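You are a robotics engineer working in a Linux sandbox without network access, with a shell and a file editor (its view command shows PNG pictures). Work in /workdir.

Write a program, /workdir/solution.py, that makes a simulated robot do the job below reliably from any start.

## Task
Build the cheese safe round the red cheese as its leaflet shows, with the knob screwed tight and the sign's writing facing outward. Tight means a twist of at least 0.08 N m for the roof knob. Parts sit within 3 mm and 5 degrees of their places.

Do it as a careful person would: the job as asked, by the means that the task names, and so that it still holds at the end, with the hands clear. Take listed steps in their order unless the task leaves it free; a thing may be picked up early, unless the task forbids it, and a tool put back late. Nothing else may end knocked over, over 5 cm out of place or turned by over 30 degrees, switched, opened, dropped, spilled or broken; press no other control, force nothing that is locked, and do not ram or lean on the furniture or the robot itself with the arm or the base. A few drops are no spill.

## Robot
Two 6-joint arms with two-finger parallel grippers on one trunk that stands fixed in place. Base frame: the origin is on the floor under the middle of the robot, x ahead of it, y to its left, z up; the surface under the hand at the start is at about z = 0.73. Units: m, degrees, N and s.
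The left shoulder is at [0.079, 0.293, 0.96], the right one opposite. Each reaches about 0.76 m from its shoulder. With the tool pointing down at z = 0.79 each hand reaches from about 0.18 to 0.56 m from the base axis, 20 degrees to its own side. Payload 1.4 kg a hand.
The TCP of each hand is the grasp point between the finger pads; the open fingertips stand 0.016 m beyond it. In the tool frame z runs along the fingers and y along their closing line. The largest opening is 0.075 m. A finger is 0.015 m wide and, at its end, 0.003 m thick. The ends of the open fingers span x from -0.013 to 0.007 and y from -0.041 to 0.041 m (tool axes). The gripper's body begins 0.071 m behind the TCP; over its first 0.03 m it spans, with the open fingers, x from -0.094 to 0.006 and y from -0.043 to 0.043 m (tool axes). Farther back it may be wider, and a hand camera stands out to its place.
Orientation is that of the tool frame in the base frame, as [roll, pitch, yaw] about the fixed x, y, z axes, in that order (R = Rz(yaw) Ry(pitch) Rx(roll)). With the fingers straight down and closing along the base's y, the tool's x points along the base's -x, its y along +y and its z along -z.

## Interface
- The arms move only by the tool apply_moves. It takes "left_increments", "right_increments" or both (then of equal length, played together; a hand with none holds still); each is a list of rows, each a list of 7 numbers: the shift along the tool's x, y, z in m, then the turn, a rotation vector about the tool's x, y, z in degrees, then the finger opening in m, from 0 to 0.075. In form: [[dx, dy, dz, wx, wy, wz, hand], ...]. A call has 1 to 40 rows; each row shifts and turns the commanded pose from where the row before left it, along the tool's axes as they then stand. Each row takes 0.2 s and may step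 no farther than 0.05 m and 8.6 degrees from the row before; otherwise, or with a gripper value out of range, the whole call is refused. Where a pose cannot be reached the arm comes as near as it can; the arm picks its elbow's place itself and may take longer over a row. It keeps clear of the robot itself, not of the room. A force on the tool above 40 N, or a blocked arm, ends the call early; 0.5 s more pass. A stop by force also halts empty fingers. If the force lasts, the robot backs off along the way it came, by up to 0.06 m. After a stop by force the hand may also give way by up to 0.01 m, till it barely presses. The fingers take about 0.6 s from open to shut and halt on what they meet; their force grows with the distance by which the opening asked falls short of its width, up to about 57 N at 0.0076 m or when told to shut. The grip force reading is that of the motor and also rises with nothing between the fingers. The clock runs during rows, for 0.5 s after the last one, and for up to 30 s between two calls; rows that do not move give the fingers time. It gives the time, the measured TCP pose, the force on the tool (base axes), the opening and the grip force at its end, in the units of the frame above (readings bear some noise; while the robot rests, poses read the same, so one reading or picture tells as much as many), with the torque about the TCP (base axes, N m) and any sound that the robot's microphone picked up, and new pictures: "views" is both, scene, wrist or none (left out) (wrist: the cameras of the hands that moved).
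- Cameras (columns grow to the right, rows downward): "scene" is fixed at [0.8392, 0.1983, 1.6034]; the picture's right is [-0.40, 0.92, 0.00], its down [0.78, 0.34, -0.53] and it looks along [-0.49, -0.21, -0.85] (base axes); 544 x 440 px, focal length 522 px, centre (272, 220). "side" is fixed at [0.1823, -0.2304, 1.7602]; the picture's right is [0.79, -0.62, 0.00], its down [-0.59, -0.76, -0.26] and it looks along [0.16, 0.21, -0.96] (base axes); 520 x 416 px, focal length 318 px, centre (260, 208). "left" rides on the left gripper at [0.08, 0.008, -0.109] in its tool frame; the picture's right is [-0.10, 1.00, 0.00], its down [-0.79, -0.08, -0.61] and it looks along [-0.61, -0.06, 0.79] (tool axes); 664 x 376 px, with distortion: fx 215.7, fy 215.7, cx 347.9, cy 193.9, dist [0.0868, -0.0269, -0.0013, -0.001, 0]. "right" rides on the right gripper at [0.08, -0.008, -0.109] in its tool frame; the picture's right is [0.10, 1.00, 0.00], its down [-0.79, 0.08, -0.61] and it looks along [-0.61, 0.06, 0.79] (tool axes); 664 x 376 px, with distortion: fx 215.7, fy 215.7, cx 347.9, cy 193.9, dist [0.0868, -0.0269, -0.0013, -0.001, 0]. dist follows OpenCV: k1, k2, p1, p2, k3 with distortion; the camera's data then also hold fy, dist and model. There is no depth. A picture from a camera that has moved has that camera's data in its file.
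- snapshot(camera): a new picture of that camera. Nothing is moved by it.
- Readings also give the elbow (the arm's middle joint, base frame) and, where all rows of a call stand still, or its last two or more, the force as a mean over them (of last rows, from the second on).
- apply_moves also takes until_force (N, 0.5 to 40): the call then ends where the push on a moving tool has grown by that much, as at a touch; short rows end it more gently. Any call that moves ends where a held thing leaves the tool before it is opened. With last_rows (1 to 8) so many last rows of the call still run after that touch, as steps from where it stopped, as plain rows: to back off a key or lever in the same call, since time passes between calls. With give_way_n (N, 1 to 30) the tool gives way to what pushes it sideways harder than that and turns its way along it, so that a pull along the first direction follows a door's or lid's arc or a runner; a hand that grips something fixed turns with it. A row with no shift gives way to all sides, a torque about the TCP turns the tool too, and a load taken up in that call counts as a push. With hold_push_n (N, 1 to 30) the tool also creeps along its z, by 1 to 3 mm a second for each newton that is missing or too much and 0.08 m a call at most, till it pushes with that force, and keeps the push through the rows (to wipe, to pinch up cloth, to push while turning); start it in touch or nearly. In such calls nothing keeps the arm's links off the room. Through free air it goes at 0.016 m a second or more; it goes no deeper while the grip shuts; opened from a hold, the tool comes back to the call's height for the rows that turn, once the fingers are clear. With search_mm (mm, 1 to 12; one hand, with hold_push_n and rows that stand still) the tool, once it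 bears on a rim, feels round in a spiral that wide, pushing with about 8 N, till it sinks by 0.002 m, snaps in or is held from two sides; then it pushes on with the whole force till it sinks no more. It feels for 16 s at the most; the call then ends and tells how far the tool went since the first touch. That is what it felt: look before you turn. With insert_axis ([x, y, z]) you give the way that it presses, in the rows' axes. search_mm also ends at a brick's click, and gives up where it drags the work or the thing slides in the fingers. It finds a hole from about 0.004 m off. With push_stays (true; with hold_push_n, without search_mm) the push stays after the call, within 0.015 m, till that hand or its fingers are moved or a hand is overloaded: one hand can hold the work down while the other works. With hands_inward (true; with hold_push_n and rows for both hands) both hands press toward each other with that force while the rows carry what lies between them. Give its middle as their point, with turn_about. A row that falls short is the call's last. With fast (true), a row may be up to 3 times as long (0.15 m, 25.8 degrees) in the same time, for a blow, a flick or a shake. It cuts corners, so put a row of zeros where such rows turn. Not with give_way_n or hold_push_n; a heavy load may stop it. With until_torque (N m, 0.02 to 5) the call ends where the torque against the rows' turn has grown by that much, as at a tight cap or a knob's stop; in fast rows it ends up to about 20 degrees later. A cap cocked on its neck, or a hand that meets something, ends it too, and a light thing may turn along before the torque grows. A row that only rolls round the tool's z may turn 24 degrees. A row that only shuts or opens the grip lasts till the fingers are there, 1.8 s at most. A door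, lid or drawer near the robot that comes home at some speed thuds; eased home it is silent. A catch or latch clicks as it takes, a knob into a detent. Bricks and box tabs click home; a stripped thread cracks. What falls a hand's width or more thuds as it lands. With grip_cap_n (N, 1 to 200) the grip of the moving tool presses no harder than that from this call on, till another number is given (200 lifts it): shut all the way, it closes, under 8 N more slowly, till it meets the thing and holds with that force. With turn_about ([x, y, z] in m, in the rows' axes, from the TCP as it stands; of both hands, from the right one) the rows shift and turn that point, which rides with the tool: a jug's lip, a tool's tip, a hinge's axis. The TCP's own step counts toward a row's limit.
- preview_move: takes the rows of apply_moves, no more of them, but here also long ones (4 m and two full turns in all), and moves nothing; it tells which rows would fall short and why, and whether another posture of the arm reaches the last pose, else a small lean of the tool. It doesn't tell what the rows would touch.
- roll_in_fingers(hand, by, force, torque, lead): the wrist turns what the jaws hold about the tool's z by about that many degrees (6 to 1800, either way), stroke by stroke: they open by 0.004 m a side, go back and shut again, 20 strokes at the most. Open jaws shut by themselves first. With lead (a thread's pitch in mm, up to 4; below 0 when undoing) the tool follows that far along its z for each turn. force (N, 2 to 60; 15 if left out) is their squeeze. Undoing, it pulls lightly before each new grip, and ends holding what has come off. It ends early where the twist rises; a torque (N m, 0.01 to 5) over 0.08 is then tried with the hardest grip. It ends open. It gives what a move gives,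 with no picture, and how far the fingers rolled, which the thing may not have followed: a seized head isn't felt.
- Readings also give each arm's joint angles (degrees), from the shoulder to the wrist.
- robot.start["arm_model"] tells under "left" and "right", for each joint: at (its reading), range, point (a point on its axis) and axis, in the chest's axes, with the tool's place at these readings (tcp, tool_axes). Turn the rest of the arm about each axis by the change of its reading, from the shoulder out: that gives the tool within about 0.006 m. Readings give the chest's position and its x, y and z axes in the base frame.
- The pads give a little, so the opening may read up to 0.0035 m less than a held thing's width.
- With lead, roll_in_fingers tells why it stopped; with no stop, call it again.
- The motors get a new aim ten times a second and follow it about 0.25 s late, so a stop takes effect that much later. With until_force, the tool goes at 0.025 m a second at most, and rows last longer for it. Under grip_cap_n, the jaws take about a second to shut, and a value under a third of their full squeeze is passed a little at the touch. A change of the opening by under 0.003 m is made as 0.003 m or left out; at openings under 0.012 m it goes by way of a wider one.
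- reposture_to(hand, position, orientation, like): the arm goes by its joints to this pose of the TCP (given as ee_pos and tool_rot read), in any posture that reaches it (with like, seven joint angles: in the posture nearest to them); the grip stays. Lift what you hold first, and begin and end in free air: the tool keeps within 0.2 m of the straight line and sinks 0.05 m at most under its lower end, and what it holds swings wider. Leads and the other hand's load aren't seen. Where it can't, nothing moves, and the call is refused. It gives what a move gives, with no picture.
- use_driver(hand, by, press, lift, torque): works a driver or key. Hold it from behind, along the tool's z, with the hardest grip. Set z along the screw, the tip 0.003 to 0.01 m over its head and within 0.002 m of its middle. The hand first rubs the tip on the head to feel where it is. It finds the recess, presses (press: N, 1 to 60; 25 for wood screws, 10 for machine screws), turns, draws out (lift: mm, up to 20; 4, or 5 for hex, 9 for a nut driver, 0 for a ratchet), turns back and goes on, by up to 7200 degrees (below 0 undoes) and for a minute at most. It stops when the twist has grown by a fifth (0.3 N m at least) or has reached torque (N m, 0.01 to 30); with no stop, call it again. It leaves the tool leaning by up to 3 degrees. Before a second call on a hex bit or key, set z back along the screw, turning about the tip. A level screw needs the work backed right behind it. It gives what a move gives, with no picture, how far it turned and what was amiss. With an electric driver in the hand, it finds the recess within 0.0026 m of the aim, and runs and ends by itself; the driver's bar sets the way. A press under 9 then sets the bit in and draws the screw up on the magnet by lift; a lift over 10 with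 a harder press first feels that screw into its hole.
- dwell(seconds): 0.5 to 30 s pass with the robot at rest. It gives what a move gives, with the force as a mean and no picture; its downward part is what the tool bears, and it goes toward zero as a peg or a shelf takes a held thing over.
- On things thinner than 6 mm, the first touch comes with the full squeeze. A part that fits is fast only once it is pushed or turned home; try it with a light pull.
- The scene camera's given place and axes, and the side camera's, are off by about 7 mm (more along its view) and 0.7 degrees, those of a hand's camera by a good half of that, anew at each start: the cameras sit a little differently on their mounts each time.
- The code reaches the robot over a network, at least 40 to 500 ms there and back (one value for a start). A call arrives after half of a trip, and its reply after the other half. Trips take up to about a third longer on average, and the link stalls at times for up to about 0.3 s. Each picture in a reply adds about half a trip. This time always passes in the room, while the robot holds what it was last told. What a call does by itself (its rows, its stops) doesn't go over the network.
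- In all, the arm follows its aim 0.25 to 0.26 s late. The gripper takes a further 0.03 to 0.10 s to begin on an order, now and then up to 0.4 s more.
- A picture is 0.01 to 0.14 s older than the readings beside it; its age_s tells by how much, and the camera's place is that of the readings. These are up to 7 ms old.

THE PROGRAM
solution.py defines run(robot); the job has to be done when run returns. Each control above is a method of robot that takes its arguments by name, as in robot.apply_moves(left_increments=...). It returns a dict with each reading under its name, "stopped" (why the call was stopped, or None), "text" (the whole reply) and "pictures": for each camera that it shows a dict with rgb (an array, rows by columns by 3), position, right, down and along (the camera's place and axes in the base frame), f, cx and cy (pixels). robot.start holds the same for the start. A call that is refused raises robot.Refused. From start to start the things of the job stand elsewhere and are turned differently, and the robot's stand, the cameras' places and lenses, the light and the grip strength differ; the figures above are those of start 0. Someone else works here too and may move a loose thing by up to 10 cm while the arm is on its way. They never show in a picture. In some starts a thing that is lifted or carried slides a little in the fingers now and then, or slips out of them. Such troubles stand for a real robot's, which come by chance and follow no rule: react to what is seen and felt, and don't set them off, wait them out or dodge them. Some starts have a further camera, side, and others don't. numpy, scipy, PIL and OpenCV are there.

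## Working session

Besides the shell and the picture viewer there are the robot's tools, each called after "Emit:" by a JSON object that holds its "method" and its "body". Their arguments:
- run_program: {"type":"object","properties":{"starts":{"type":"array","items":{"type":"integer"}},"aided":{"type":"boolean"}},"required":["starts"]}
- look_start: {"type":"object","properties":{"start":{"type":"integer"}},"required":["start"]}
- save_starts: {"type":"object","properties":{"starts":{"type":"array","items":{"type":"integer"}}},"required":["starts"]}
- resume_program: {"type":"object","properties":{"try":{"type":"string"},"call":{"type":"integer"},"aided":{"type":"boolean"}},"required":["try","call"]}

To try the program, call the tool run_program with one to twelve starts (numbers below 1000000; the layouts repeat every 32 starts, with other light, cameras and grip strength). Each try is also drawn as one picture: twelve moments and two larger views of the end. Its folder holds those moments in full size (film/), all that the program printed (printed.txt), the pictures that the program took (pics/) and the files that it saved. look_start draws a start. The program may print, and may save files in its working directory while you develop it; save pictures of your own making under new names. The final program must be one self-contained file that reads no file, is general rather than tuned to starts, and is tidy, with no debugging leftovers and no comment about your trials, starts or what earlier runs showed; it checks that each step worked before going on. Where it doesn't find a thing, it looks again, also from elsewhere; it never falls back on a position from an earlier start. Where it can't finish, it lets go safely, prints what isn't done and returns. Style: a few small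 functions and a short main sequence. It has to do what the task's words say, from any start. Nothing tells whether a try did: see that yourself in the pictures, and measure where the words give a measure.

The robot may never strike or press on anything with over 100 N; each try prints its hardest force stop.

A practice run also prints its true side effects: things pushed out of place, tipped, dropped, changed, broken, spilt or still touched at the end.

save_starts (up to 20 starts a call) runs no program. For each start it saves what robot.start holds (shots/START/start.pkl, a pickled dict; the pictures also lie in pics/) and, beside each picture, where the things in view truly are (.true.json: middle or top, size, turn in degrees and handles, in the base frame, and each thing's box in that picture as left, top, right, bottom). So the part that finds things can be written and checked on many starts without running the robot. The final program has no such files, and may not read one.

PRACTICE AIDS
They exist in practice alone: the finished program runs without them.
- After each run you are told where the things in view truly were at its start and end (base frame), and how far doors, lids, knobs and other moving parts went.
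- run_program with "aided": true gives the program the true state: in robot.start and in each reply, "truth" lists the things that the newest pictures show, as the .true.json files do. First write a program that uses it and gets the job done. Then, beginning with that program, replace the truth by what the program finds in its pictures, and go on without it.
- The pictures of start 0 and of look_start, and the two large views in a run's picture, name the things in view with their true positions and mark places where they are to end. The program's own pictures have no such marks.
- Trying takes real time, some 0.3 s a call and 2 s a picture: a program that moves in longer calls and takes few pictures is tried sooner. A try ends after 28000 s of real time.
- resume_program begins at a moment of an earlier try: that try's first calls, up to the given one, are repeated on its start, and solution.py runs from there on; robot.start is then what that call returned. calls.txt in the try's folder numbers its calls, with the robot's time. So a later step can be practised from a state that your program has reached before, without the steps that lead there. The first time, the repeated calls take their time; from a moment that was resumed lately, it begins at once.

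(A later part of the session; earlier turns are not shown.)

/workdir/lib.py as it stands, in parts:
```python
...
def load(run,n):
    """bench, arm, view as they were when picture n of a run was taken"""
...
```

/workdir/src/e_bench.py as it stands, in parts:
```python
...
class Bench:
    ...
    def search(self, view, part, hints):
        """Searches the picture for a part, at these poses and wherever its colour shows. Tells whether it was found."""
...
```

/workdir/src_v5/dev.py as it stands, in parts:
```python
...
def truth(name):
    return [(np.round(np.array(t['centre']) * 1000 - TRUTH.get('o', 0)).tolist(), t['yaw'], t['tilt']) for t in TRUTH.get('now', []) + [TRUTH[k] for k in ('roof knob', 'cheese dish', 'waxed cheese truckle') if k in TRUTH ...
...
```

```bash
cd /workdir; cat src/g_steps.py src/h_main.py src/dev.py
```

```text
# ---------------------------------------------------------------- the steps

STIFF = .25


def survey(bench):
    """Finds the board with both cameras, then the loose parts."""
    for arm in bench.arms:
        for x, y, z in ((-140, 170, 230), (-170, 120, 280), (-90, 200, 260), (-180, 220, 200)):
            arm.move(aim((x, 30 + y * arm.sign, z), -15 * arm.sign, 15))
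            if bench.find_board(arm):
                break
        else:
            raise Failed('the board is not found')
    for part in (bench.cheese, bench.dish, bench.knob):
        locate(bench, part)


def fit_dish(bench):
    grips = [at(yaw=yaw) @ aim((0, 36 * side, 11), 0, lean) @ at(z=-16) for lean in range(5, 41, 10) for side in (-1, 1) for yaw in ROUND]
    install(bench, bench.dish, bench.arms[::-1], grips, 4, [at(z=BASE_TOP, yaw=yaw) for yaw in ROUND], 5)


def fit_cheese(bench):
    grips = [aim((0, 0, 32), heading, lean) @ at(z=-6) for lean in range(-10, 41, 10) for heading in ROUND]
    install(bench, bench.cheese, bench.arms[::-1], grips, 55, [at(z=BASE_TOP + 4, yaw=yaw) for yaw in ROUND])


def drag(bench):
    """The shift of the base that lets the left arm reach all round it, and leaves room for the hand at its front."""
    arm, way = bench.left, unit(np.array([-.64, .77, 0]))
    probe = arm.within_reach(aim((-60, 100, 100), -20, 30))
    origin = arm.chain(arm.joints_for(probe))[0][:3, 3] - probe[:3, 3] - arm.pivots[0]
    far, most = origin + apply(bench.base.pose, [PITCH, -PITCH, 0]), 90 if origin[0] > 450 else 45
    most -= bench.base.pose[:3, 3] @ way
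    return next((s for s in np.arange(0, most, 5) if norm((far + s * way)[:2]) < 564 or far[0] + s * way[0] < 450), max(most, 0)) * way


def knob_grips():
    return [aim((0, 0, 21.5), heading, lean) @ at(z=-9) for lean in range(-30, 41, 10) for heading in ROUND]


def park_knob(bench):
    """Stands the knob upright where both arms reach it."""
    knob = bench.knob
    seats = [at(x, y, BOARD_TOP, yaw) for x in (-130, -170) for y in (-120, -160) for yaw in ROUND]
    install(bench, knob, bench.nearest(knob), knob_grips(), 31, seats, host=bench.board)
    knob.landmark = False


def make_room(bench):
    x, y = apply(inv(at(*drag(bench)) @ bench.base.pose), bench.knob.pose[:3, 3])[:2]
    if tilt(bench.knob.pose) > 20 or max(-x - 20, abs(y)) < 125:
        park_knob(bench)


def draw_base(bench):
    """Draws the base toward the left arm by a fingertip in a socket."""
    arm, base, shift = bench.left, bench.base, drag(bench)
    log('drag', shift)
    if norm(shift) < 15:
        return
    stand_by(bench, bench.right)
    arm.opening, way = 0, unit(shift)
    hooks = [aim((-PITCH, PITCH, BASE_TOP - 6), heading, lean) @ at(z=-16) for lean in range(5, 40, 5) for heading in (-45, -20)]
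    hook = base.pose @ best_grip(bench, [arm], base, hooks, [at(*shift) @ base.pose], 0, 25)[1]
    bench.travel(arm, raised(hook, 22))
    close_in(bench, arm, raised(hook, 18))
    arm.slide(hook, pace=4)
    pulls = [arm.pressing(T, 8 * way + 1.5 * DOWN, apply(T, [0, 0, 14])) for T in [hook] + line(hook, at(*shift) @ hook, 5)]
    arm.play(line(arm.command, pulls[0], 4) + pulls[1:])
    shift = apply(arm.tool(), [0, 0, 14]) - apply(hook, [0, 0, 14]) - 3 * way
    log('moved', shift)
    arm.play(line(arm.command, arm.pressing(at(*shift[:2]) @ hook), 8))
    arm.slide(raised(arm.aimed(), 30))
    for part in bench.safe:
        part.pose = at(*shift[:2]) @ part.pose
    bench.travel(arm, arm.within_reach(base.pose @ aim((0, 30, 150), -30, 15)))
    find_safe(bench)


def fit_post(bench, k):
    a, b = CORNERS[k]
    grips = [aim((0, 0, 74), heading, lean) for lean in range(10, 76, 5) for heading in (0, 90, 180, 270)]
    install(bench, bench.posts[k], bench.arms, grips, 23, [at(PITCH * a, PITCH * b, BASE_TOP, np.degrees(np.arctan2(b, a)) + 135)], TENON)


def fit_screen(bench, k):
    seats = [at(yaw=(0, -90, 90, 180)[k]) @ at(PITCH, 0, BASE_TOP, yaw) for yaw in (0, 180)]
    grips = [aim((0, -s * shift, 88), 90 * s, lean) for shift in (0, 18) for lean in range(10, 71, 5) for s in (-1, 1)]
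    install(bench, bench.screens[k], bench.arms, grips, 6, seats, POST_LENGTH)


def fit_roof(bench):
    grips = [aim((0, 0, 20.5), heading, lean) @ at(z=-11) for lean in range(5, 51, 5) for heading in (20, 40, 0)]
    install(bench, bench.roof, bench.arms[::-1], grips, 3.5, [at(z=POST_TOP)], 6.5)


def fit_knob(bench):
    seats = [at(z=POST_TOP + 18, yaw=yaw) for yaw in ROUND]
    try:
        install(bench, bench.knob, bench.nearest(bench.knob), knob_grips(), 31, seats, 7)
    except Awkward:
        park_knob(bench)
        install(bench, bench.knob, bench.nearest(bench.knob), knob_grips(), 31, seats, 7)


def sweep(bench, hub):
    """The arm, the lean and the widest run of headings, clockwise, at which a hand reaches this place."""
    best = None, 0, []
    for lean in range(15, 46, 5):
        for arm in bench.arms:
            run = [h for h in range(126, -127, -7) if arm.ease(aim(hub, h, lean)) > 8]
            run = max(np.split(run, np.flatnonzero(np.diff(run) < -7) + 1), key=len)
            if len(run) > len(best[2]) + 1:
                best = arm, lean, run
    return best


def swing(arm, hub, heading, lean):
    """Swings the open hand round the knob to this heading."""
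    now = heading_of(arm.tool())
    arm.play([arm.pressing(aim(hub, h, lean)) for h in np.linspace(now, heading, int(abs(heading - now) / 7.5) + 2)[1:]])


def stroke(bench, arm, hub, run, lean, look):
    """Grips the knob and turns it through this run of headings. Tells whether a rising twist ended the turn."""
    start = aim(hub, run[0], lean)
    swing(arm, hub, run[0], lean)
    arm.steady()
    if look:
        bench.look(arm)
    if norm(gap(arm.tool(), start)[:3]) > 2:
        arm.correct(start)
    arm.fingers(0, grip_cap_n=25)
    if abs(arm.width - 31) > 3:
        raise Failed('the fingers missed the knob')
    for headings in np.array_split(run, len(run) // 6 or 1):
        arm.play([arm.pressing(aim(hub, h, lean), 2 * DOWN, hub) for h in headings])
        stiff = arm.reply[arm.side + '_moment'][2] > STIFF
        log('twist', arm.reply[arm.side + '_moment'][2], arm.width)
        if stiff:
            break
    arm.play(line(arm.command, arm.pressing(aim(hub, headings[-1], lean)), 8))
    arm.fingers(52)
    return stiff


def knob_height(bench, arm):
    """How far the knob's foot is above the roof's underside, by the cameras of both hands."""
    arm.steady()
    for view in (bench.look(arm), bench.look(bench.other(arm))):
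        bench.refit(view, bench.safe, flat(1, 1))
        bench.refit(view, [bench.knob], spread([.1, .1, 1.5], .1))
    log('stroke knob', (inv(bench.roof.pose) @ bench.knob.pose)[:3, 3], off(bench.knob), show(gap(at(), bench.base.pose)))
    return (inv(bench.roof.pose) @ bench.knob.pose)[2, 3]


def screw_knob(bench):
    """Turns the knob, stroke by stroke, till it is down on the roof and the twist has risen twice running."""
    height, stops = knob_height(bench, bench.left), 0
    hub = apply(bench.roof.pose, [0, 0, 23 + height])
    arm, lean, run = sweep(bench, hub)
    log('grip sweep', arm.side, lean, run[0], run[-1])
    bench.knob.landmark, arm.opening = False, 52
    stand_by(bench, bench.other(arm))
    over = aim(hub, run[len(run) // 2], lean)
    bench.travel(arm, arm.within_reach(raised(over, 35)))
    close_in(bench, arm, over)
    for k in range(OPT.get('strokes', 30)):
        stops = stops + 1 if stroke(bench, arm, apply(bench.roof.pose, [0, 0, 23 + height]), run, lean, k % 4 == 0) else 0
        if stops or k % 4 == 3:
            height = knob_height(bench, arm)
        if stops > 1 and height < 14:
            break
    swing(arm, hub, run[len(run) // 2], lean)
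    let_go(arm)
    if stops < 2 or height >= 14:
        raise Failed('the knob does not come tight')


def fit_sign(bench):
    """Holds the sign by its edges, so that its writing keeps facing the robot; if need be it first moves to a free rack."""
    sign, seats = bench.sign, [at(-89, 0, 18)]
    edges = [aim((0, 0, 37), 0, lean) @ at(z=-8) for lean in range(45, 66, 5)]
    try:
        install(bench, sign, bench.arms, edges, 51, seats, 16)
    except Awkward:
        faces = [aim((0, 0, 38), heading, lean) for lean in range(5, 71, 5) for heading in (-90, 90)]
        install(bench, sign, bench.arms, faces, 4, [at(-32, 252, 13)], 17, bench.board)
        sign.sunk = 17
        install(bench, sign, bench.arms, edges, 51, seats, 16)


def clear_hands(bench):
    for arm in bench.arms:
        with suppress(Failed):
            arm.opening = 75
            bench.travel(arm, arm.within_reach(aim((-140, 30 + 230 * arm.sign, 240), -15 * arm.sign, 15)))


STEPS = [('looking round', survey), ('dish', fit_dish), ('cheese', fit_cheese), ('making room', make_room),
         ('drawing the base near', draw_base),
         *[('post %d' % (k + 1), fit_post, k) for k in range(4)],
         *[('screen %d' % (k + 1), fit_screen, k) for k in range(4)],
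         ('roof', fit_roof), ('knob', fit_knob), ('screwing', screw_knob), ('sign', fit_sign)]


def attempt(bench, step, *details):
    """Does a step; after a mishap it frees the hands, looks for the safe and tries again. Tells whether it worked."""
    for tries in range(5):
        try:
            if tries and step is not survey:
                find_safe(bench)
            step(bench, *details)
            return True
        except (Failed, bench.robot.Refused) as trouble:
            print('Trouble: %s.' % trouble)
            log('trouble', trouble)
            free_hands(bench)
    return False


def run(robot):
    bench = Bench(robot)
    for k, (name, step, *details) in enumerate(STEPS):
        if not attempt(bench, step, *details):
            print('Not done: %s.' % ', '.join(name for name, *_ in STEPS[k:]))
            break
    clear_hands(bench)

# ======== development harness ========
import time as _time, pickle as _pickle, os as _os
np.set_printoptions(precision=2, suppress=True, linewidth=200)
_LOG = open('dev.log', 'w'); _N = [0]; _T0 = _time.time(); _CALL = [0]; TRUTH = {}
def log(*a):
    print('[%d]' % _CALL[0], *a, file=_LOG); _LOG.flush()
def show(x): return np.r_[x[:3], np.degrees(x[3:])]
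_fit_init = Fit.__init__
def _weights(view, shapes, others):
    E = Edges(view, shapes, others, 3)
    return E.pixels.astype(np.float32), nearest_edges(*E.scan(4), np.zeros(len(E.points)), 1)[1].astype(np.float32)
def _fit(self, views, tracked, others, frame, doubt, *a, **k):
    _fit_init(self, views, tracked, others, frame, doubt, *a, **k)
    import sys
    view = views[0]
    who = sys._getframe(1).f_code.co_name
    fr = sys._getframe(1)
    if who == '<listcomp>': fr = sys._getframe(2); who = fr.f_code.co_name
    p = fr.f_locals.get('part') or (fr.f_locals.get('parts') or [None])[0]; who += ':' + p.name if p is not None else ''
    if who.startswith('follow'): _FOL.append('%.2f/%d' % (self.match, self.count))
    if who.startswith(('follow', 'search')) or len(fr.f_locals.get('shifts', ())) > 1: return
    log('   fit', getattr(view, 'n', -1), who, 'm %.2f n %d s %.1f' % (self.match, self.count, self.surprise), show(self.twist))
    if hasattr(view, 'n') and DRAW:
        try:
            view.marks.append((who, *_weights(view, [(s, self.move @ T) for s, T in tracked], others)))
            _pickle.dump(view.marks, open('m%03d.pkl' % view.n, 'wb'))
        except Exception as e: pass
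Fit.__init__ = _fit
_FOL = []
DRAW = True; _TR = []
_picture = Bench.picture
def _pic(self, arm):
    view = _picture(self, arm); _N[0] += 1; view.n = _N[0]; view.marks = []
    if DRAW:
        cv2.imwrite('p%03d.png' % view.n, view.rgb[..., ::-1].astype(np.uint8))
        _pickle.dump(dict(lens=dict(f=view.f, dist=view.lens, cx=view.centre[0] + .4, cy=view.centre[1] + .4), side=arm.side, camera=view.camera, parts=[(p.name, p.pose, p.landmark, p.grip) for p in self.parts], hands=[(a.width, a.tool()) for a in self.arms], errors=arm.errors, doubt=arm.doubt, q=arm.q), open('s%03d.pkl' % view.n, 'wb'))
    log('picture', view.n, arm.side); _TR.append((view.n, [(t['name'], np.array(t['centre']) * 1000 - TRUTH.get('o', 0), t.get('yaw'), t.get('tilt')) for t in TRUTH.get('now', []) if 'centre' in t]))
    return view
Bench.picture = _pic
class _Robot:
    def __init__(s, r): s._r = r; s.start = r.start; s.Refused = r.Refused; s.note(r.start)
    def note(s, r):
        if 'truth' in r:
            TRUTH['now'] = r['truth']
            for t in r['truth']:
                if t['name'] in ('roof knob', 'cheese dish', 'waxed cheese truckle'): TRUTH[t['name']] = t
            for t in r['truth']:
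                if 'board' in t['name'] and 'o' not in TRUTH: TRUTH['o'] = np.array(t['centre']) * [1000, 1000, 0] + [45, -12, 730]
    def __getattr__(s, name):
        f = getattr(s._r, name)
        def g(**k):
            r = f(**k); _CALL[0] += 1; s.note(r)
            if name != 'snapshot' and 'text' in r:
                extra = [l for l in r['text'].split('\n') if not l.startswith(('time_s', 'left_', 'right_', 'chest', 'left joints allow', 'right joints allow', 'pictures', 'truth'))]
                if extra or r.get('stopped'): log('   !!', name, r.get('stopped'), [e for e in extra if e != r.get('stopped')])
            return r
        return g
def truth(name):
    return [(np.round(np.array(t['centre']) * 1000 - TRUTH.get('o', 0)).tolist(), t['yaw'], t['tilt']) for t in TRUTH.get('now', []) + [TRUTH[k] for k in ('roof knob', 'cheese dish', 'waxed cheese truckle') if k in TRUTH] if {'cheese': 'truckle', 'roof': 'safe roof'}.get(name, name) in t['name']]
_play = Arm.play
def _p(self, commands, **o):
    try: _play(self, commands, **o)
    except Stopped: log('   !! stopped at', self.tool()[:3, 3], 'F', self.force); raise
    log(self.side, len(commands), 'rows', o or '', 'tool', self.tool()[:3, 3], 'lag', (self.reading - self.command)[:3, 3], 'F', self.force, 'w %.1f' % self.width, 't', self.reply['time_s'])
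    _REC.append((self.side, self.q, self.settle(self.chain, self.command, self.q), self.force, self.reply[self.side + '_moment'], _CALL[0], self.errors, self.width, self.reply[self.side + '_grip_force']))
_REC = []
Arm.play = _p
_follow = Bench.follow
def _fol(self, views, arm):
    part = arm.held; before = part.pose; _FOL.clear(); m = _follow(self, views, arm)
    log('   follow', views[0].n, part.name, 'm %.2f' % m, show(gap(before, part.pose)), off(part), *_FOL)
    for view in views: mark(self, view, part)
    return m
Bench.follow = _fol
def mark(self, view, part):
    if not DRAW: return
    try:
        view.marks.append((part.name, *_weights(view, [(part.solids, part.pose)], self.all_but(part)))); _pickle.dump(view.marks, open('m%03d.pkl' % view.n, 'wb'))
    except Exception: pass
def off(part):
    c = np.vstack([s.corners for s in part.solids]); c = apply(part.pose, (c.min(0) + c.max(0)) / 2)
    t = truth(part.name)
    if not t: return ''
    t = min(t, key=lambda t: norm(t[0] - c))
    return 'true-believed %s yaw %s tilt %s' % ((t[0] - c).round(1), t[1], t[2])
def _run(robot):
    import sys, types
    m = types.ModuleType('<run_path>'); m.__dict__.update(globals()); sys.modules['<run_path>'] = m
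    first, last = OPT.get('first'), OPT.get('last')
    if OPT.get('resume'):
        bench, o, _CALL[0] = _pickle.load(open(OPT['resume'], 'rb')); TRUTH['o'] = o; TRUTH['fixed'] = True
        bench.robot = robot
        for a in bench.arms: a.robot = robot; a.in_step = getattr(a, 'in_step', True)
        for p, f in zip(bench.parts, Bench(_Start(OPT['resume'])).parts): p.__dict__.update({k: v for k, v in f.__dict__.items() if k not in ('pose', 'landmark', 'grip', 'width', 'source') or k not in p.__dict__})
    else: bench = Bench(robot)
    for name, step, *details in OPT.get('steps') or STEPS:
        if first and name != first: continue
        first = None
        log('=====', name, 'call', _CALL[0], 'real %.0f' % (_time.time() - _T0))
        bench.robot = bench.left.robot = bench.right.robot = None
        _pickle.dump((bench, TRUTH.get('o'), _CALL[0]), open('ck_%s.pkl' % name.replace(' ', '_'), 'wb'))
        bench.robot = bench.left.robot = bench.right.robot = robot
        if name == last: break
        if not attempt(bench, step, *details): log('Failed', name); break
    if not last: log('===== clear'); clear_hands(bench)
def run(robot):
    try: _run(_Robot(robot))
    except Exception:
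        import traceback; log(traceback.format_exc()); print(traceback.format_exc()[-600:])
    _pickle.dump(_REC, open('rec.pkl', 'wb')); _pickle.dump(_TR, open('truth.pkl', 'wb'))
    log('===== end real %.0f s cpu %.0f' % (_time.time() - _T0, _time.process_time()))

class _Start:
    def __init__(s, _): s.start = _pickle.load(open('/workdir/shots/0/start.pkl', 'rb'))
```

```bash
cd /workdir; for s in 35 42; do echo == $s; ./sm.sh 027_start$s; done; grep -n "cheese" runs/027_start35/dev.log | cut -c1-190 | head -50
```

```text
== 35
looking round@0
dish@7 -0 s0.9(0.1 -1.0 -0.1) tb[0. -0.1 0.1]t0
cheese@35 !!@39 the cheese is not where it was; !!@51 the cheese is not where it was; !!@63 the cheese is not where it was; !!@75 the cheese is not where it was; !!@87 the cheese is not where it was;
clear@93
end real 180 s cpu 47@95
== 42
looking round@0
dish@7 -2 s0.9(-1.0 0.8 -0.5) tb[-0.2 0.1 0.5]t0
cheese@34 -1 s0.8(0.5 -0.3 -0.6) tb[-0.4 0.4 0.7]t0
making room@60 !!@65 the knob is not where it was; -0 s1.0(0.4 -0.2 -0.8) tb[-0.4 0.3 0.9]t0
drawing the base near@98
post 1@110 R0.1 -0 s0.8(0.4 -0.5 0.2) tb[-0.6 0.3 0.5]t0
post 2@142 R-0.5 -0 s0.6(-0.1 -0.0 -0.2) tb[-0.2 1.6 1. ]t0
post 3@175 R-0.1 -0 s0.8(0.1 0.1 -0.3) tb[-0.8 0.9 1.1]t0
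post 4@207 R3.0 -0 s0.7(0.6 0.3 0.0) tb[-0.9 0. 0.7]t0
screen 1@240 !!@240 no way to hold the screen; !!@247 no way to hold the screen; !!@254 no way to hold the screen; !!@261 no way to hold the screen; !!@268 no way to hold the screen;
clear@274
end real 519 s cpu 110@276
14:[5] search cheese merit 0.96 (array([-135.83, -334.89,   -0.54]), np.float64(1.5529440425248753), 'true-believed [-4.6 23.8 10.5] yaw 86.0 tilt 0')
81:[35] ===== cheese call 35 real 76
84:[36] search cheese merit 0.80 False
87:[37] search cheese merit 0.98 (array([-146.35, -341.87,   -0.31]), np.float64(2.6736644987148224), 'true-believed [ 4.4 30.7 10.3] yaw 86.0 tilt 0')
88:[37] grip cheese right [-0. -0. 38.] lean 0 head 87 120 merit 25
93:[39]    fit 16 refit:cheese m 0.02 n 92 s 0.2 [ 0.65  0.09 -0.08  0.14 -0.18 -0.02]
94:[39] trouble the cheese is not where it was
106:[47] search cheese merit 0.87 (array([-141.25, -344.71,   -0.02]), np.float64(1.652137564082757), 'true-believed [-0.1 33.2 10. ] yaw 86.0 tilt 0')
107:[47] grip cheese right [-0. -0. 38.] lean 0 head 91 120 merit 25
115:[51]    fit 19 refit:cheese m 0.01 n 84 s 0.4 [ 1.3  -0.71 -0.44  0.09  0.12 -0.  ]
116:[51] trouble the cheese is not where it was
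128:[59] search cheese merit 0.87 (array([-140.7 , -344.65,    0.14]), np.float64(0.9372230376419954), 'true-believed [-0.1 33.4  9.9] yaw 86.0 tilt 0')
129:[59] grip cheese right [-0. -0. 38.] lean 0 head 91 120 merit 25
137:[63]    fit 22 refit:cheese m 0.02 n 85 s 0.4 [ 1.34  0.46  0.19 -0.23  0.42 -0.04]
138:[63] trouble the cheese is not where it was
150:[71] search cheese merit 0.85 (array([-140.15, -344.64,    0.  ]), np.float64(1.018748576601263), 'true-believed [-0.5 33.5 10. ] yaw 86.0 tilt 0')
151:[71] grip cheese right [-0. -0. 38.] lean 0 head 91 120 merit 25
159:[75]    fit 25 refit:cheese m 0.02 n 84 s 0.3 [ 1.07  0.04 -0.12  0.08  0.32  0.  ]
160:[75] trouble the cheese is not where it was
172:[83] search cheese merit 0.84 (array([-140.13, -344.32,   -0.03]), np.float64(0.8246327150837577), 'true-believed [-0.7 33.5 10. ] yaw 86.0 tilt 0')
173:[83] grip cheese right [-0. -0. 38.] lean 0 head 90 120 merit 25
181:[87]    fit 28 refit:cheese m 0.01 n 92 s 0.9 [ 2.48 -2.26 -0.85 -0.65  0.81  0.05]
182:[87] trouble the cheese is not where it was
189:[93] Failed cheese
```

```bash
cd /workdir; cat pv.py tr.py lib.py
```

```text
# viewer: pv.py rundir n1 n2 ... [-c cols] [-s scale] [-r crop] [-n (no marks)]
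import sys,pickle,argparse,os,glob,cv2,numpy as np
p=argparse.ArgumentParser();p.add_argument('run');p.add_argument('n',nargs='+');p.add_argument('-c',type=int,default=2);p.add_argument('-s',type=float,default=1);p.add_argument('-r');p.add_argument('-x',action='store_true');p.add_argument('-o',default='/workdir/v/a.png')
a=p.parse_args()
run=a.run if os.path.isdir(a.run) else sorted(glob.glob('/workdir/runs/'+a.run+'*'))[0]
ns=[]
for s in a.n:
    if '-' in s: x,y=map(int,s.split('-')); ns+=list(range(x,y+1))
    else: ns.append(int(s))
ims=[]
for n in ns:
    im=cv2.imread(f'{run}/p{n:03d}.png')
    if im is None: continue
    x0=y0=0
    if a.r: x0,y0,x1,y1=map(int,a.r.split(',')); im=im[y0:y1,x0:x1]
    im=cv2.resize(im,None,fx=a.s,fy=a.s,interpolation=cv2.INTER_CUBIC)
    f=f'{run}/m{n:03d}.pkl'
    if os.path.exists(f) and not a.x:
        last={}
        for who,px,w in pickle.load(open(f,'rb')): last[who]=(px,w)
        for who,(px,w) in last.items():
            for (u,v),k in zip(px,w):
                c=((0,255,0) if who.startswith('look') else (255,255,0)) if k>.15 else (255,0,255)
                u=int(round((u-x0+.5)*a.s-.5)); v=int(round((v-y0+.5)*a.s-.5))
                if 0<=u<im.shape[1] and 0<=v<im.shape[0]:
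                    if a.s>=2: cv2.rectangle(im,(u,v),(u+1,v+1),c,-1)
                    else: im[v,u]=c
    cv2.putText(im,str(n),(3,14),0,.5,(0,255,255),1)
    ims.append(im)
while len(ims)%a.c: ims.append(0*ims[0])
cv2.imwrite(a.o,np.vstack([np.hstack(ims[k:k+a.c]) for k in range(0,len(ims),a.c)]))
import sys,pickle,glob,numpy as np
np.set_printoptions(precision=1,suppress=True,linewidth=200)
d=sorted(glob.glob('/workdir/runs/'+sys.argv[1]+'*'))[0]
T=dict(pickle.load(open(d+'/truth.pkl','rb')))
pat=sys.argv[2].split(',')
for n in map(int,sys.argv[3:]):
    print(n,' | '.join('%s %s y%s t%s'%(t[0][-12:],t[1],t[2],t[3]) for t in T[n] if any(p in t[0] for p in pat)))
import glob,pickle
exec(''.join(open(f).read() for f in sorted(glob.glob('/workdir/src/[a-h]_*.py'))))
np.set_printoptions(precision=2, suppress=True, linewidth=200)
def show(x): return np.r_[x[:3], np.degrees(x[3:])]
class FakeRobot:
    def __init__(s,st): s.start=st
def load(run,n):
    """bench, arm, view as they were when picture n of a run was taken"""
    import re
    run=sorted(glob.glob("/workdir/runs/"+run+"*"),key=len)[0]
    k=int(re.search(r'start(\d+)',run).group(1))
    st=pickle.load(open('/workdir/shots/%d/start.pkl'%(k%32),'rb')); s=pickle.load(open(run+'/s%03d.pkl'%n,'rb'))
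    b=Bench(FakeRobot(st)); arm=b.left if s['side']=='left' else b.right
    for p,(name,T,l,g) in zip(b.parts,s['parts']): p.pose,p.landmark,p.grip=T,l,g
    arm.errors,arm.doubt,arm.q=s['errors'],s['doubt'],s['q']
    for a,(w,T) in zip(b.arms,s['hands']):
        a.width=w
        if a is not arm: a.shape=lambda w=w,T=T:(hand_shape(round(w,1)),T)
    pic=dict(s.get('lens') or st['pictures'][arm.side]); pic['rgb']=cv2.imread(run+'/p%03d.png'%n)[...,::-1]
    return b,arm,View(pic,s['camera'])
```

```bash
cd /workdir; head -20 runs/027_start35/dev.log | cut -c1-200; python3 pv.py 027_start35 3 4 15 16
```

```text
[0] ===== looking round call 0 real 0
[1] left 13 rows  tool [-141.86  200.95  231.83] lag [-1.89  0.98  1.83] F [-2.8  2.5 -1.3] w 75.0 t 3.2
[2] picture 1 left
[2]    fit 1 seat_camera m 0.81 n 272 s 1.7 [-2.68 -1.29  3.43  0.21 -0.12  0.04]
[2]    fit 1 find_board m 0.86 n 904 s 1.9 [-5.32  6.49  3.14 -0.61 -0.92 -0.02]
[2]    fit 1 look m 0.86 n 902 s 0.0 [ 0.   -0.03  0.02  0.02  0.01  0.  ]
[3] right 4 rows  tool [-140.97 -139.07  229.52] lag [-0.98  0.96 -0.56] F [-1.5 -0.8 -0.5] w 75.0 t 7.4
[4] picture 2 right
[4]    fit 2 seat_camera m 0.62 n 313 s 4.0 [  3.41   2.15 -12.87   0.18  -0.3   -0.3 ]
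[4]    fit 2 find_board m 0.79 n 731 s 1.3 [-4.32  3.01  2.1   0.38 -0.76 -0.03]
[4]    fit 2 look m 0.79 n 731 s 0.1 [ 0.02 -0.08  0.06 -0.01  0.02  0.03]
[5] picture 3 left
[5]    fit 3 look m 0.86 n 905 s 0.3 [ 0.1  -0.18 -0.05  0.04 -0.01 -0.  ]
[5] search cheese merit 0.96 (array([-135.83, -334.89,   -0.54]), np.float64(1.5529440425248753), 'true-believed [-4.6 23.8 10.5] yaw 86.0 tilt 0')
[6] picture 4 left
[6]    fit 4 look m 0.87 n 902 s 0.1 [ 0.03 -0.1  -0.03  0.02 -0.   -0.  ]
[6] search dish merit 0.92 (array([-145.49, -153.12,    9.94]), np.float64(0.818016595328156), 'true-believed [0.5 0.3 0. ] yaw -90.0 tilt 0')
[7] picture 5 left
[7]    fit 5 look m 0.87 n 903 s 0.1 [ 0.07 -0.1  -0.03  0.02 -0.01 -0.  ]
[7] search knob merit 1.32 (array([-204.99,   56.09,    9.79]), np.float64(0.707456164719348), 'true-believed [0.1 0.1 0.2] yaw 119.0 tilt 0')
```

View /workdir/v/a.png

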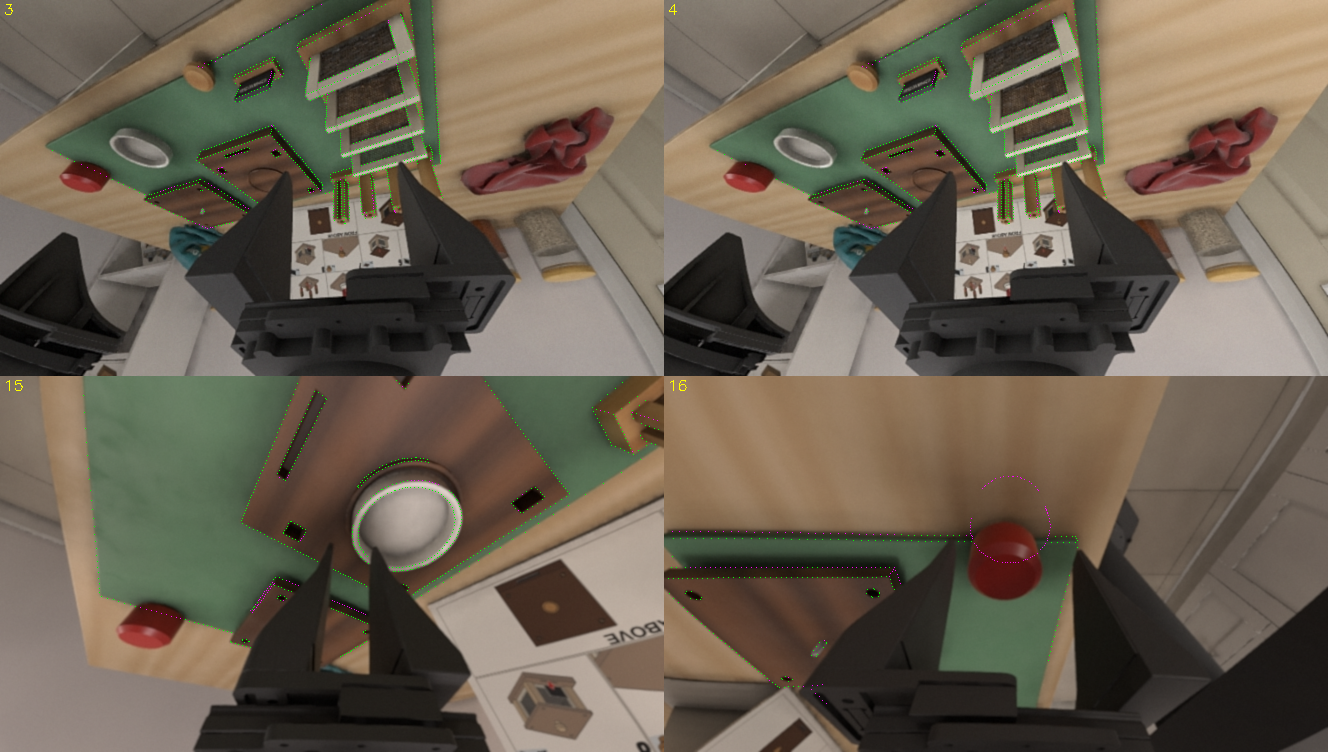

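```bash
cd /workdir; for s in 32 33 36 54 58 60; do echo == $s; ./sm.sh 027_start$s | grep -v "^post\|^screen" | cut -c1-330; done; grep -h "drag\|moved\|\] base\|\] grip " runs/027_start42/dev.log | cut -c1-160; cat dry.py dry_patch.py
```

```text
== 32
looking round@0
dish@7 -0 s0.9(1.1 -0.4 -0.2) tb[0.1 0.6 0.2]t0
cheese@34 -1 s0.9(-2.0 -0.4 -0.6) tb[0.3 0.6 0.7]t0 !!@60 the cheese is not seated; -1 s0.8(-1.4 0.6 -1.2) tb[0.7 -1.1 1.2]t0
making room@93
drawing the base near@93
roof@409 -1 s0.7(-0.5 0.5 -0.1) tb[0.2 0. -0.4]t0
knob@436 -1 s0.8(-0.3 0.5 -0.0) tb[-0. 0.1 0. ]t0
screwing@462 k18.1 9 10 9 9 2 5 7 7 8 5 7 8 k16.2 6 10 8 6 8 5 12 8 6 7 5 6 k14.5 5 6 8 8 4 7 11 10 7 9 8 1 k12.8 8 8 7 9 5 22 37 k12.2 33 k12.1
sign@626 R0.9 -0 sNone(0. 0. 0.) tb[1. 0. 0.]t0 sNone(0. 0. 0.) tb[1. 0. 0.]t0 !!@659 the sign is not seated; R-0.6 -0 s0.8(-0.0 -0.1 0.3) tb[-0.5 -0.9 -0.4]t0
clear@712
end real 1439 s cpu 175@714
== 33
looking round@0
dish@7 -2 s0.8(0.5 -0.3 -0.6) tb[0.6 0.5 0.6]t0
cheese@35 -2 s0.7(-0.5 0.4 -0.4) tb[0.5 0.6 0.4]t0
making room@60 0 s0.9(-2.7 2.5 0.1) tb[0.7 -0.7 -0.2]t0 !!@88 the knob is not seated;
drawing the base near@95
roof@489 5 5 5 5 10 F105:-4.9 -0 s0.8(1.5 -0.1 0.1) tb[0.1 0.6 0.3]t0
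knob@544 -0 s0.8(1.0 0.0 0.4) tb[0.1 -0.6 -0.4]t0
screwing@571 k18.1 10 8 5 8 10 3 9 10 7 7 4 6 k16.7 7 7 7 9 6 4 10 10 8 6 10 5 k14.7 6 9 9 8 9 10 6 9 8 7 9 5 k13.8 10 12 7 6 11 9 10 16 39 k12.1 30 k12.2
sign@739 R-0.4 -0 s0.6(-0.0 -0.1 0.0) tb[-0. -0.4 -0. ]t0
clear@770
end real 1436 s cpu 163@772
== 36
looking round@0
dish@17 !!@20 the dish is not where it was; -2 s0.9(1.0 -0.0 -0.3) tb[0.3 0.6 0.3]t0
cheese@54 -1 s0.8(-0.3 0.5 -0.7) tb[0.2 -0.2 0.7]t0
making room@81 0 s0.9(-0.6 0.8 0.5) tb[0.5 0.2 -0.5]t0
drawing the base near@107
roof@393 -0 s0.7(0.6 0.0 0.4) tb[0.3 0.4 -0.9]t0
knob@420 -0 s0.8(0.8 0.3 0.0) tb[-1.5 0.4 -0.1]t0
screwing@445 k17.8 5 8 7 5 11 10 4 4 9 10 7 5 8 7 5 7 k16.5 7 11 5 5 8 9 9 7 7 8 9 5 11 8 3 3 k14.4 7 10 9 3 9 6 6 4 10 9 8 6 6 6 7 8 k12.4 6 10 11 6 10 36 k11.9 32 k11.6
sign@614 R-0.4 -0 s0.4(-0.1 -0.6 0.1) tb[0.6 -0.7 -0.1]t0
clear@646
end real 1145 s cpu 153@648
== 54
looking round@0
dish@7 !!@12 the dish is not where it was; -2 s0.9(0.6 -0.2 -0.6) tb[0.7 0.8 0.6]t0
cheese@49 -2 s0.6(0.5 -0.8 -2.6) tb[0.3 1. 2.6]t0
making room@75
drawing the base near@75
roof@363 -1 s0.7(0.5 0.1 0.2) tb[0.8 0.8 -0.7]t0
knob@390 -1 s0.7(0.4 0. 0.3) tb[0.6 -0.3 -0.4]t0
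screwing@416 k17.9 8 6 10 6 7 7 6 5 9 8 6 5 6 12 7 4 k15.8 5 7 8 9 9 8 10 4 5 8 10 7 6 12 7 2 k13.2 9 7 10 6 10 8 9 3 6 9 8 17 44 k12.2 48 k12.2
sign@555 R1.1 -1 s0.5(-0.4 0.0 0.0) tb[0.4 -0. -0. ]t0 R-0.2 -1 sNone(0. 0. 0.) tb[0.2 0.7 0. ]t0 s0.4(-0. -0.0 -0.1) tb[-0.1 -0.4 0.2]t0
clear@620
end real 1273 s cpu 150@622
== 58
looking round@0
dish@7 -1 s0.8(-0.5 0.0 -0.7) tb[0.4 1. 0.7]t0
cheese@34 -1 s0.7(-0.5 -0.3 -0.7) tb[-0.4 0.3 0.8]t0
making room@59 -0 s0.7(-0.1 -0.6 0.2) tb[0.1 -0.3 -0.2]t0
drawing the base near@85
roof@457 F100:-3.4 0 s0.7(0.3 0.8 0.1) tb[-0.6 0.1 -0.6]t0
knob@484 -1 s0.8(0.2 1.1 0.6) tb[0.6 -0.2 -0.6]t0
screwing@509 k18.3 7 8 6 11 13 9 10 9 9 11 12 6 k16.6 10 10 6 8 5 10 13 6 7 7 9 7 k14.5 10 3 6 9 11 6 9 7 10 4 10 8 k13.1 8 8 7 5 12 4 7 20 38 k11.7 42 k11.8
sign@671 R-0.3 -0 s0.4(-0.1 -0.1 0.0) tb[0.5 -0.1 -0. ]t0
clear@702
end real 1441 s cpu 155@704
== 60
looking round@0
dish@10 -1 s0.9(-0.6 0.5 -0.7) tb[-0.3 0.5 0.7]t0
cheese@38 -0 s0.8(-1.9 0.2 -2.6) tb[0.8 0.6 2.6]t0 !!@64 the cheese is not seated; -1 s0.8(-0.2 -0.5 -0.3) tb[0.2 0.9 0.3]t0
making room@98
drawing the base near@98
roof@370 -0 s0.7(0.0 0.7 0.2) tb[-0.1 0.7 -0.7]t0
knob@397 F104:-3.5 -0 s0.9(-0.0 0.6 0.1) tb[0. -0.2 -0.1]t0
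screwing@422 k17.9 6 11 9 3 8 4 10 9 9 7 7 10 10 7 7 7 7 9 8 5 k15.1 11 9 13 6 6 7 10 8 8 10 9 12 9 9 8 8 12 4 7 3 k12.9 7 7 3 2 8 6 8 12 8 4 7 11 10 42 k12.0 38 k11.6
sign@563 R0.1 -0 s0.5(-0.7 -0.2 0.1) tb[-0.2 -0.7 -0.2]t0 R-0.3 -1 s0.5(0. 0.5 0.4) tb[1.4 -0.2 -0.4]t0
clear@628
end real 1212 s cpu 142@630
[8] grip dish right [-24.  28.  26.] lean 25 head 29 30 merit 22
[38] grip cheese right [-4.  0. 37.] lean 40 head -1 -0 merit 23
[61] grip knob left [-0.  0. 30.] lean 0 head 3 30 merit 37
[72] base [ 0.22 -0.16  0.    0.   -0.    0.01] [([-11.0, 0.0, 24.0], -90.0, 0)]
[73] grip knob right [-5.  0. 29.] lean 30 head 104 90 merit 28
[98] drag [-47.94  57.68   0.  ]
[100] grip base left [-63.  63.  44.] lean 5 head -45 -45 merit 36
[106] moved [-52.08  63.1    0.9 ]
[110] base [-52.27  58.76   0.     0.    -0.    -0.41] [([-63.0, 59.0, 24.0], -90.0, 0)]
[110] grip post left [ 0.  0. 74.] lean 45 head -0 -90 merit 32
[142] grip post left [ 0.  0. 74.] lean 35 head -0 -90 merit 32
[175] grip post left [ 0.  0. 74.] lean 35 head -0 -1 merit 33
[207] grip post left [ 0.  0. 74.] lean 25 head -0 -0 merit 34
[240] grip screen
[247] base [-52.3   58.5    0.01   0.01   0.    -0.19] [([-63.0, 59.0, 24.0], -90.0, 0)]
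[247] grip screen
[254] base [-52.31  58.42   0.01   0.01   0.    -0.24] [([-63.0, 59.0, 24.0], -90.0, 0)]
[254] grip screen
[261] base [-52.39  58.69   0.01   0.01  -0.    -0.19] [([-63.0, 59.0, 24.0], -90.0, 0)]
[261] grip screen
[268] base [-52.3   58.5    0.01   0.01  -0.    -0.28] [([-63.0, 59.0, 24.0], -90.0, 0)]
[268] grip screen
# dry run: ideal robot, no pictures.  dry.py start [start ...]
import os,sys,json,time,traceback
from lib import *
import lib
G=lib.__dict__
V=[False]
def log(*a):
    if V[0] or str(a[0]).startswith(('grip','drag','park')) and a[0]!='gripped' or a[0]=='travel' and a[2]!='spare 0.0': print('  ',*a)
G['log']=log; G['truth']=lambda n:''
class Fake:
    Refused=RuntimeError
    def __init__(s,k):
        s.start=pickle.load(open('shots/%d/start.pkl'%k,'rb')); s.state=dict(s.start); s.t=0; s.pics=0; s.shut={}
    def apply_moves(s,**o):
        for arm in s.b.arms:
            rows=o.get(arm.side+'_increments')
            if not rows: continue
            assert len(rows)<=40
            for r in rows:
                assert norm(r[:3])<=.05 and norm(r[3:6])<=8.6 and 0<=r[6]<=.075,r
            s.t+=.2*len(rows)+.8
            T=arm.command; q=arm.q; A=T
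            for r in rows[::-1]: A=A@inv(twist(np.r_[np.array(r[:3])*1000,np.radians(r[3:6])]))
            for r in rows:
                A=A@twist(np.r_[np.array(r[:3])*1000,np.radians(r[3:6])]); q=arm.settle(arm.chain,A,q) if q is not None else None
            if q is None: q=arm.joints_for(inv(arm.board@twist(arm.errors[:6]))@T,-10)
            d=arm.side+'_'
            w=rows[-1][6]
            if w==0:
                f=sys._getframe()
                while f and 'width' not in f.f_locals: f=f.f_back
                w=s.state[d+'grip_width'] if arm.held else f.f_locals['width']/1000 if f else .031 if o.get('grip_cap_n')==25 else 0
            s.state.update({d+'moment':[0,0,0],d+'ee_pos':T[:3,3]/1000,d+'tool_rot':Rotation.from_matrix(T[:3,:3]).as_euler('xyz',degrees=True),d+'joint angles':np.degrees(np.insert(q,2,0)),d+'grip_width':w})
        return dict(s.state,stopped=None,text='')
class F: match=1; count=999; twist=np.zeros(6); move=np.eye(4); doubt=np.eye(6)*1e-4
class Vw: located=True
def look(b,arm,view=None): b.robot.pics+=1; return Vw()
Bench.look=look; Bench.refit=lambda *a,**k:F(); Bench.follow=lambda *a:1; Bench.find_board=lambda *a:True
if 'dry_patch' in sys.modules or glob.glob('dry_patch.py'): exec(open('dry_patch.py').read())
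for k in sys.argv[1:]:
    if k=='-v': V[0]=True; continue
    k=int(k); r=Fake(k); b=r.b=Bench(r)
    tr={}
    for f in glob.glob('shots/%d/pics/*.true.json'%k):
        d=json.load(open(f))
        for t in d['things']: tr[t['name']]=t
    o=np.array(tr['green work board']['centre'])*[1000,1000,0]+[45,-12,730]
    for a in b.arms: a.board=at(*o+eval(os.environ.get('OFF','[0,0,0]')))
    for p in b.parts: p.weight=0
    r.truth={n:(np.array(t['centre'])*1000-o,t) for n,t in tr.items()}
    print('start',k,o); t0=time.time()
    for name,step,*d in STEPS+[('clear',clear_hands)]:
        if V[0]: print('==',name)
        try: step(b,*d)
        except Failed as e:
            if 'come tight' in str(e): continue
            print('   FAILED',name,e); V[0] and traceback.print_exc(); break
    print('   sim %.0f s, %d pictures, cpu %.0f s'%(r.t,r.pics,time.time()-t0))
_pr=Arm.pressing
Arm.pressing=lambda s,goal,force=(0,0,0),point=(0,0,0): _pr(s,goal,np.array(force)*[0,0,.2],point)
def search(bench,view,part,hints):
    if hints and getattr(part,'was',None) is not None: part.pose=hints[0]; return True
    c,t=bench.robot.truth[{'knob':'roof knob','dish':'cheese dish','cheese':'waxed cheese truckle'}[part.name]]
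    turn=at()
    if t['tilt']: turn=at(yaw=180 if part.name=='knob' else -90 if c[0]>-200 else -135)@tipped(t['tilt'])
    part.pose=getattr(part,'was',None)
    if part.pose is None: part.pose = at(*c)@turn@at(*-part.middle)
    return True
Bench.search=search
_lg=G['let_go']
def lg(arm):
    p=arm.held
    if p: p.pose=raised(p.pose,4.5 if p.name in('knob',) else 0); p.was=p.pose
    _lg(arm)
G['let_go']=lg
G['off']=lambda p:''; G['OPT']=dict(strokes=1)
Bench.watch=lambda b,a:(look(b,a),look(b,a))
_sk=G['sink']
def sk(arm,mouth,above,below):
    _sk(arm,mouth,above,below if above<20 else 10); d=max(below-16,0) if above<20 else 0
    arm.play([holding(arm,raised(mouth,-d))]); return d
G['sink']=sk
_bg=G['best_grip']
def bg(bench,arms,part,grips,seats,opening,rise):
    r=_bg(bench,arms,part,grips,seats,opening,rise)
    if r is None and V[0]:
        for arm in arms:
          for g in grips:
            T=part.pose@g; o=[(round(arm.ease(T)),round(arm.ease(raised(T,r_))),round(bench.room(arm,T,opening,[part]))) for T,r_ in [(T,40),(seats[0]@g,rise)]]
            if min(o[0][:2])>0 or o[0][2]>2 and o[0][0]>0: print('DBG',arm.side,round(heading_of(T)),round(180-tilt(T)),o)
    return r
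G['best_grip']=bg
import os
if os.environ.get('FAST'):
    _in=G['install']
    def inst(bench,part,arms,grips,width,seats,depth=0,host=None):
        if part.name in os.environ['FAST'].split(','): part.pose=bench.base.pose@seats[0]; part.landmark=True; bench.safe.append(part)
        else: _in(bench,part,arms,grips,width,seats,depth,host)
    G['install']=inst
if os.environ.get('WHY'):
    _tr=Bench.travel
    def tr(b,arm,goal):
        end=arm.joints_for(goal,0); ends=[b.rooms(arm,q) for q in (arm.settle(arm.chain,arm.command,arm.q),end+arm.bend(end))]
        ways=list(b.ways(arm,arm.aimed(),goal)); sp=[]
        for w in ways:
            sp.append(b.spare(arm,arm.route(w,32),ends,-14))
            if sp[-1]>=0: break
        if max(sp)<-4:
            print('WHY',arm.side,arm.aimed()[:3,3].round(),round(heading_of(arm.aimed())),round(180-tilt(arm.aimed())),goal[:3,3].round(),round(heading_of(goal)),round(180-tilt(goal)),[e[1].round() for e in ends],np.round(sp))
            for w in (ways[int(np.argmax(sp))] if max(sp)>-14 else ways[5],):
                q=arm.q; o=[]
                for c in arm.route(w,32):
                    q=arm.settle(arm.chain,c,q); o.append('%s%s'%(arm.true_chain(q)[0][:3,3].round(),b.rooms(arm,q)[1].round()))
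                print('WHY',*o)
        _tr(b,arm,goal)
    Bench.travel=tr
```

```bash
cd /workdir; cat > ce.py <<'E'
import sys,pickle,glob,numpy as np,re
np.set_printoptions(precision=1,suppress=True,linewidth=200)
for d in sorted(glob.glob('/workdir/runs/'+sys.argv[1]+'*')):
    try: T=pickle.load(open(d+'/truth.pkl','rb'))
    except Exception: continue
    marks={};cur=None
    for l in open(d+'/dev.log'):
        if '=====' in l: cur=l.split('===== ')[1].split(' call')[0].strip()
        m=re.search(r'\] picture (\d+)',l)
        if m: marks[int(m[1])]=cur
    out={}
    for n,ts in T:
        g=lambda k:next((t for t in ts if k in t[0]),None)
        b,c,di=g('base'),g('truckle'),g('cheese dish')
        if b and c and di and np.hypot(*(c[1]-b[1])[:2])<20 and c[1][2]<62:
            a=np.radians(b[2]+90); ring=b[1][:2]+10.5*np.array([np.cos(a),np.sin(a)])
            out.setdefault(marks[n].split()[0],[]).append(np.r_[c[1][:2]-ring,di[1][:2]-ring])
    print(d[-11:],' '.join('%s%s'%(k[:4],np.mean(v[-3:],0)) for k,v in out.items() if k in('cheese','drawing','post','screen','roof','sign','screwing')))
E
python3 ce.py 027; python3 ce.py 026; cat shots/0/pics/*scene.true.json | python3 -c "
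import json,sys
for t in json.load(sys.stdin)['things'][:30]: print({k:v for k,v in t.items() if k not in ('box',)})" | cut -c1-260 | grep -i "base\|dish\|truckle"
```

```text
027_start32 chee[-2.5 -0.3  0.2 -0.3] draw[-1.  -1.5  0.  -1. ] post[-0.5 -2.   0.5 -1. ] scre[-0.5 -2.   0.5 -1. ] roof[-0.5 -2.   0.5 -1. ] scre[ 0.5 -2.   1.5 -1. ] sign[ 0.2 -2.   1.2 -1. ]
027_start33 chee[-0.5  1.   0.5  0. ] draw[ 0.5  0.1  0.5 -0.4] post[ 1.5 -0.8  0.5 -0.8] scre[ 1.5 -0.8  0.5 -0.8] roof[ 1.5 -0.8  0.5 -0.8] scre[ 1.5 -0.8  0.5 -0.8] sign[ 1.5 -0.8  0.5 -0.8]
027_start35 
027_start36 chee[-0.5  0.   0.5  0. ] draw[ 0.  -1.   1.  -0.5] post[ 0.5 -2.   1.5 -1. ] scre[-0.5 -2.   0.5 -1. ] roof[-0.5 -2.   0.5 -1. ] scre[-0.5 -2.   0.5 -1. ] sign[-0.5 -2.   0.5 -1. ]
027_start42 chee[ 0.5  0.  -0.5  1. ] draw[ 1.  -1.   0.   0.5] post[ 1.5 -2.   0.5  0. ] scre[ 1.5 -2.   0.5  0. ]
027_start54 chee[0.5 0.  0.5 0. ] draw[ 1.  -1.5  1.  -0.5] post[ 1.5 -3.   1.5 -1. ] scre[ 2.5 -2.   1.5  0. ] roof[ 2.5 -2.   1.5  0. ] scre[ 1.5 -2.7  0.5 -0.7] sign[ 1.5 -2.3  0.5 -0.3]
027_start58 chee[-1.5  0.  -0.5  1. ] draw[ 0.  -1.4  0.5 -0.4] post[ 0.5 -2.8  0.5 -1.8] scre[ 0.5 -2.8  0.5 -1.8] roof[ 0.5 -2.8  0.5 -1.8] scre[ 0.5 -2.8  0.5 -1.8] sign[ 0.5 -2.8  0.5 -1.8]
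027_start60 chee[-1.2  0.7 -1.2  1. ] post[-0.5  0.  -1.5  1. ] scre[-0.5  0.  -1.5  1. ] roof[-0.5  0.  -1.5  1. ] scre[-0.5  0.  -1.5  1. ] sign[-0.5  0.  -1.5  1. ]
026_start16 chee[-0.5  1.   0.5 -1. ] draw[ 0.5  0.6  1.  -0.9] post[ 1.5  0.2  1.5 -0.8] scre[ 1.5  0.2  1.5 -0.8] roof[ 1.5  0.2  1.5 -0.8] scre[ 1.5  0.2  1.5 -0.8] sign[ 1.5  0.2  1.5 -0.8]
026_start21 chee[1.5 1.  0.5 1. ] draw[1.5 0.5 0.5 1. ] post[1.5 0.  0.5 1. ] scre[1.5 0.  0.5 1. ] roof[1.5 0.  0.5 1. ] scre[1.5 0.2 0.5 1.2] sign[1.5 0.2 0.5 1.2]
026_start24 chee[0.5 0.  1.5 0. ] post[-0.5  0.   0.5  0. ] scre[0.5 0.  0.5 0. ] roof[0.5 0.  0.5 0. ] scre[0.5 0.  0.5 0. ] sign[0.5 0.  0.5 0. ]
/026_start5 chee[2.2 1.3 0.5 0. ] draw[ 2.   0.6  1.  -0.4] post[ 2.5 -0.8  1.5 -0.8] scre[ 2.5 -0.8  1.5 -0.8] roof[ 2.5 -0.8  1.5 -0.8] scre[ 2.5 -0.8  1.5 -0.8] sign[ 2.5 -0.8  1.5 -0.8]
{'name': 'cheese dish', 'centre': [0.34, -0.175, 0.75], 'size': [0.076, 0.076, 0.02], 'yaw': -90.0, 'tilt': 0, 'foot_top_z': [0.74, 0.76]}
{'name': 'waxed cheese truckle', 'centre': [0.341, -0.38, 0.751], 'size': [0.056, 0.056, 0.042], 'yaw': -114.0, 'tilt': 0, 'foot_top_z': [0.73, 0.772]}
{'name': 'cheese safe base', 'centre': [0.475, -0.022, 0.754], 'size': [0.16, 0.181, 0.029], 'yaw': -90.0, 'tilt': 0, 'foot_top_z': [0.74, 0.769]}
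```

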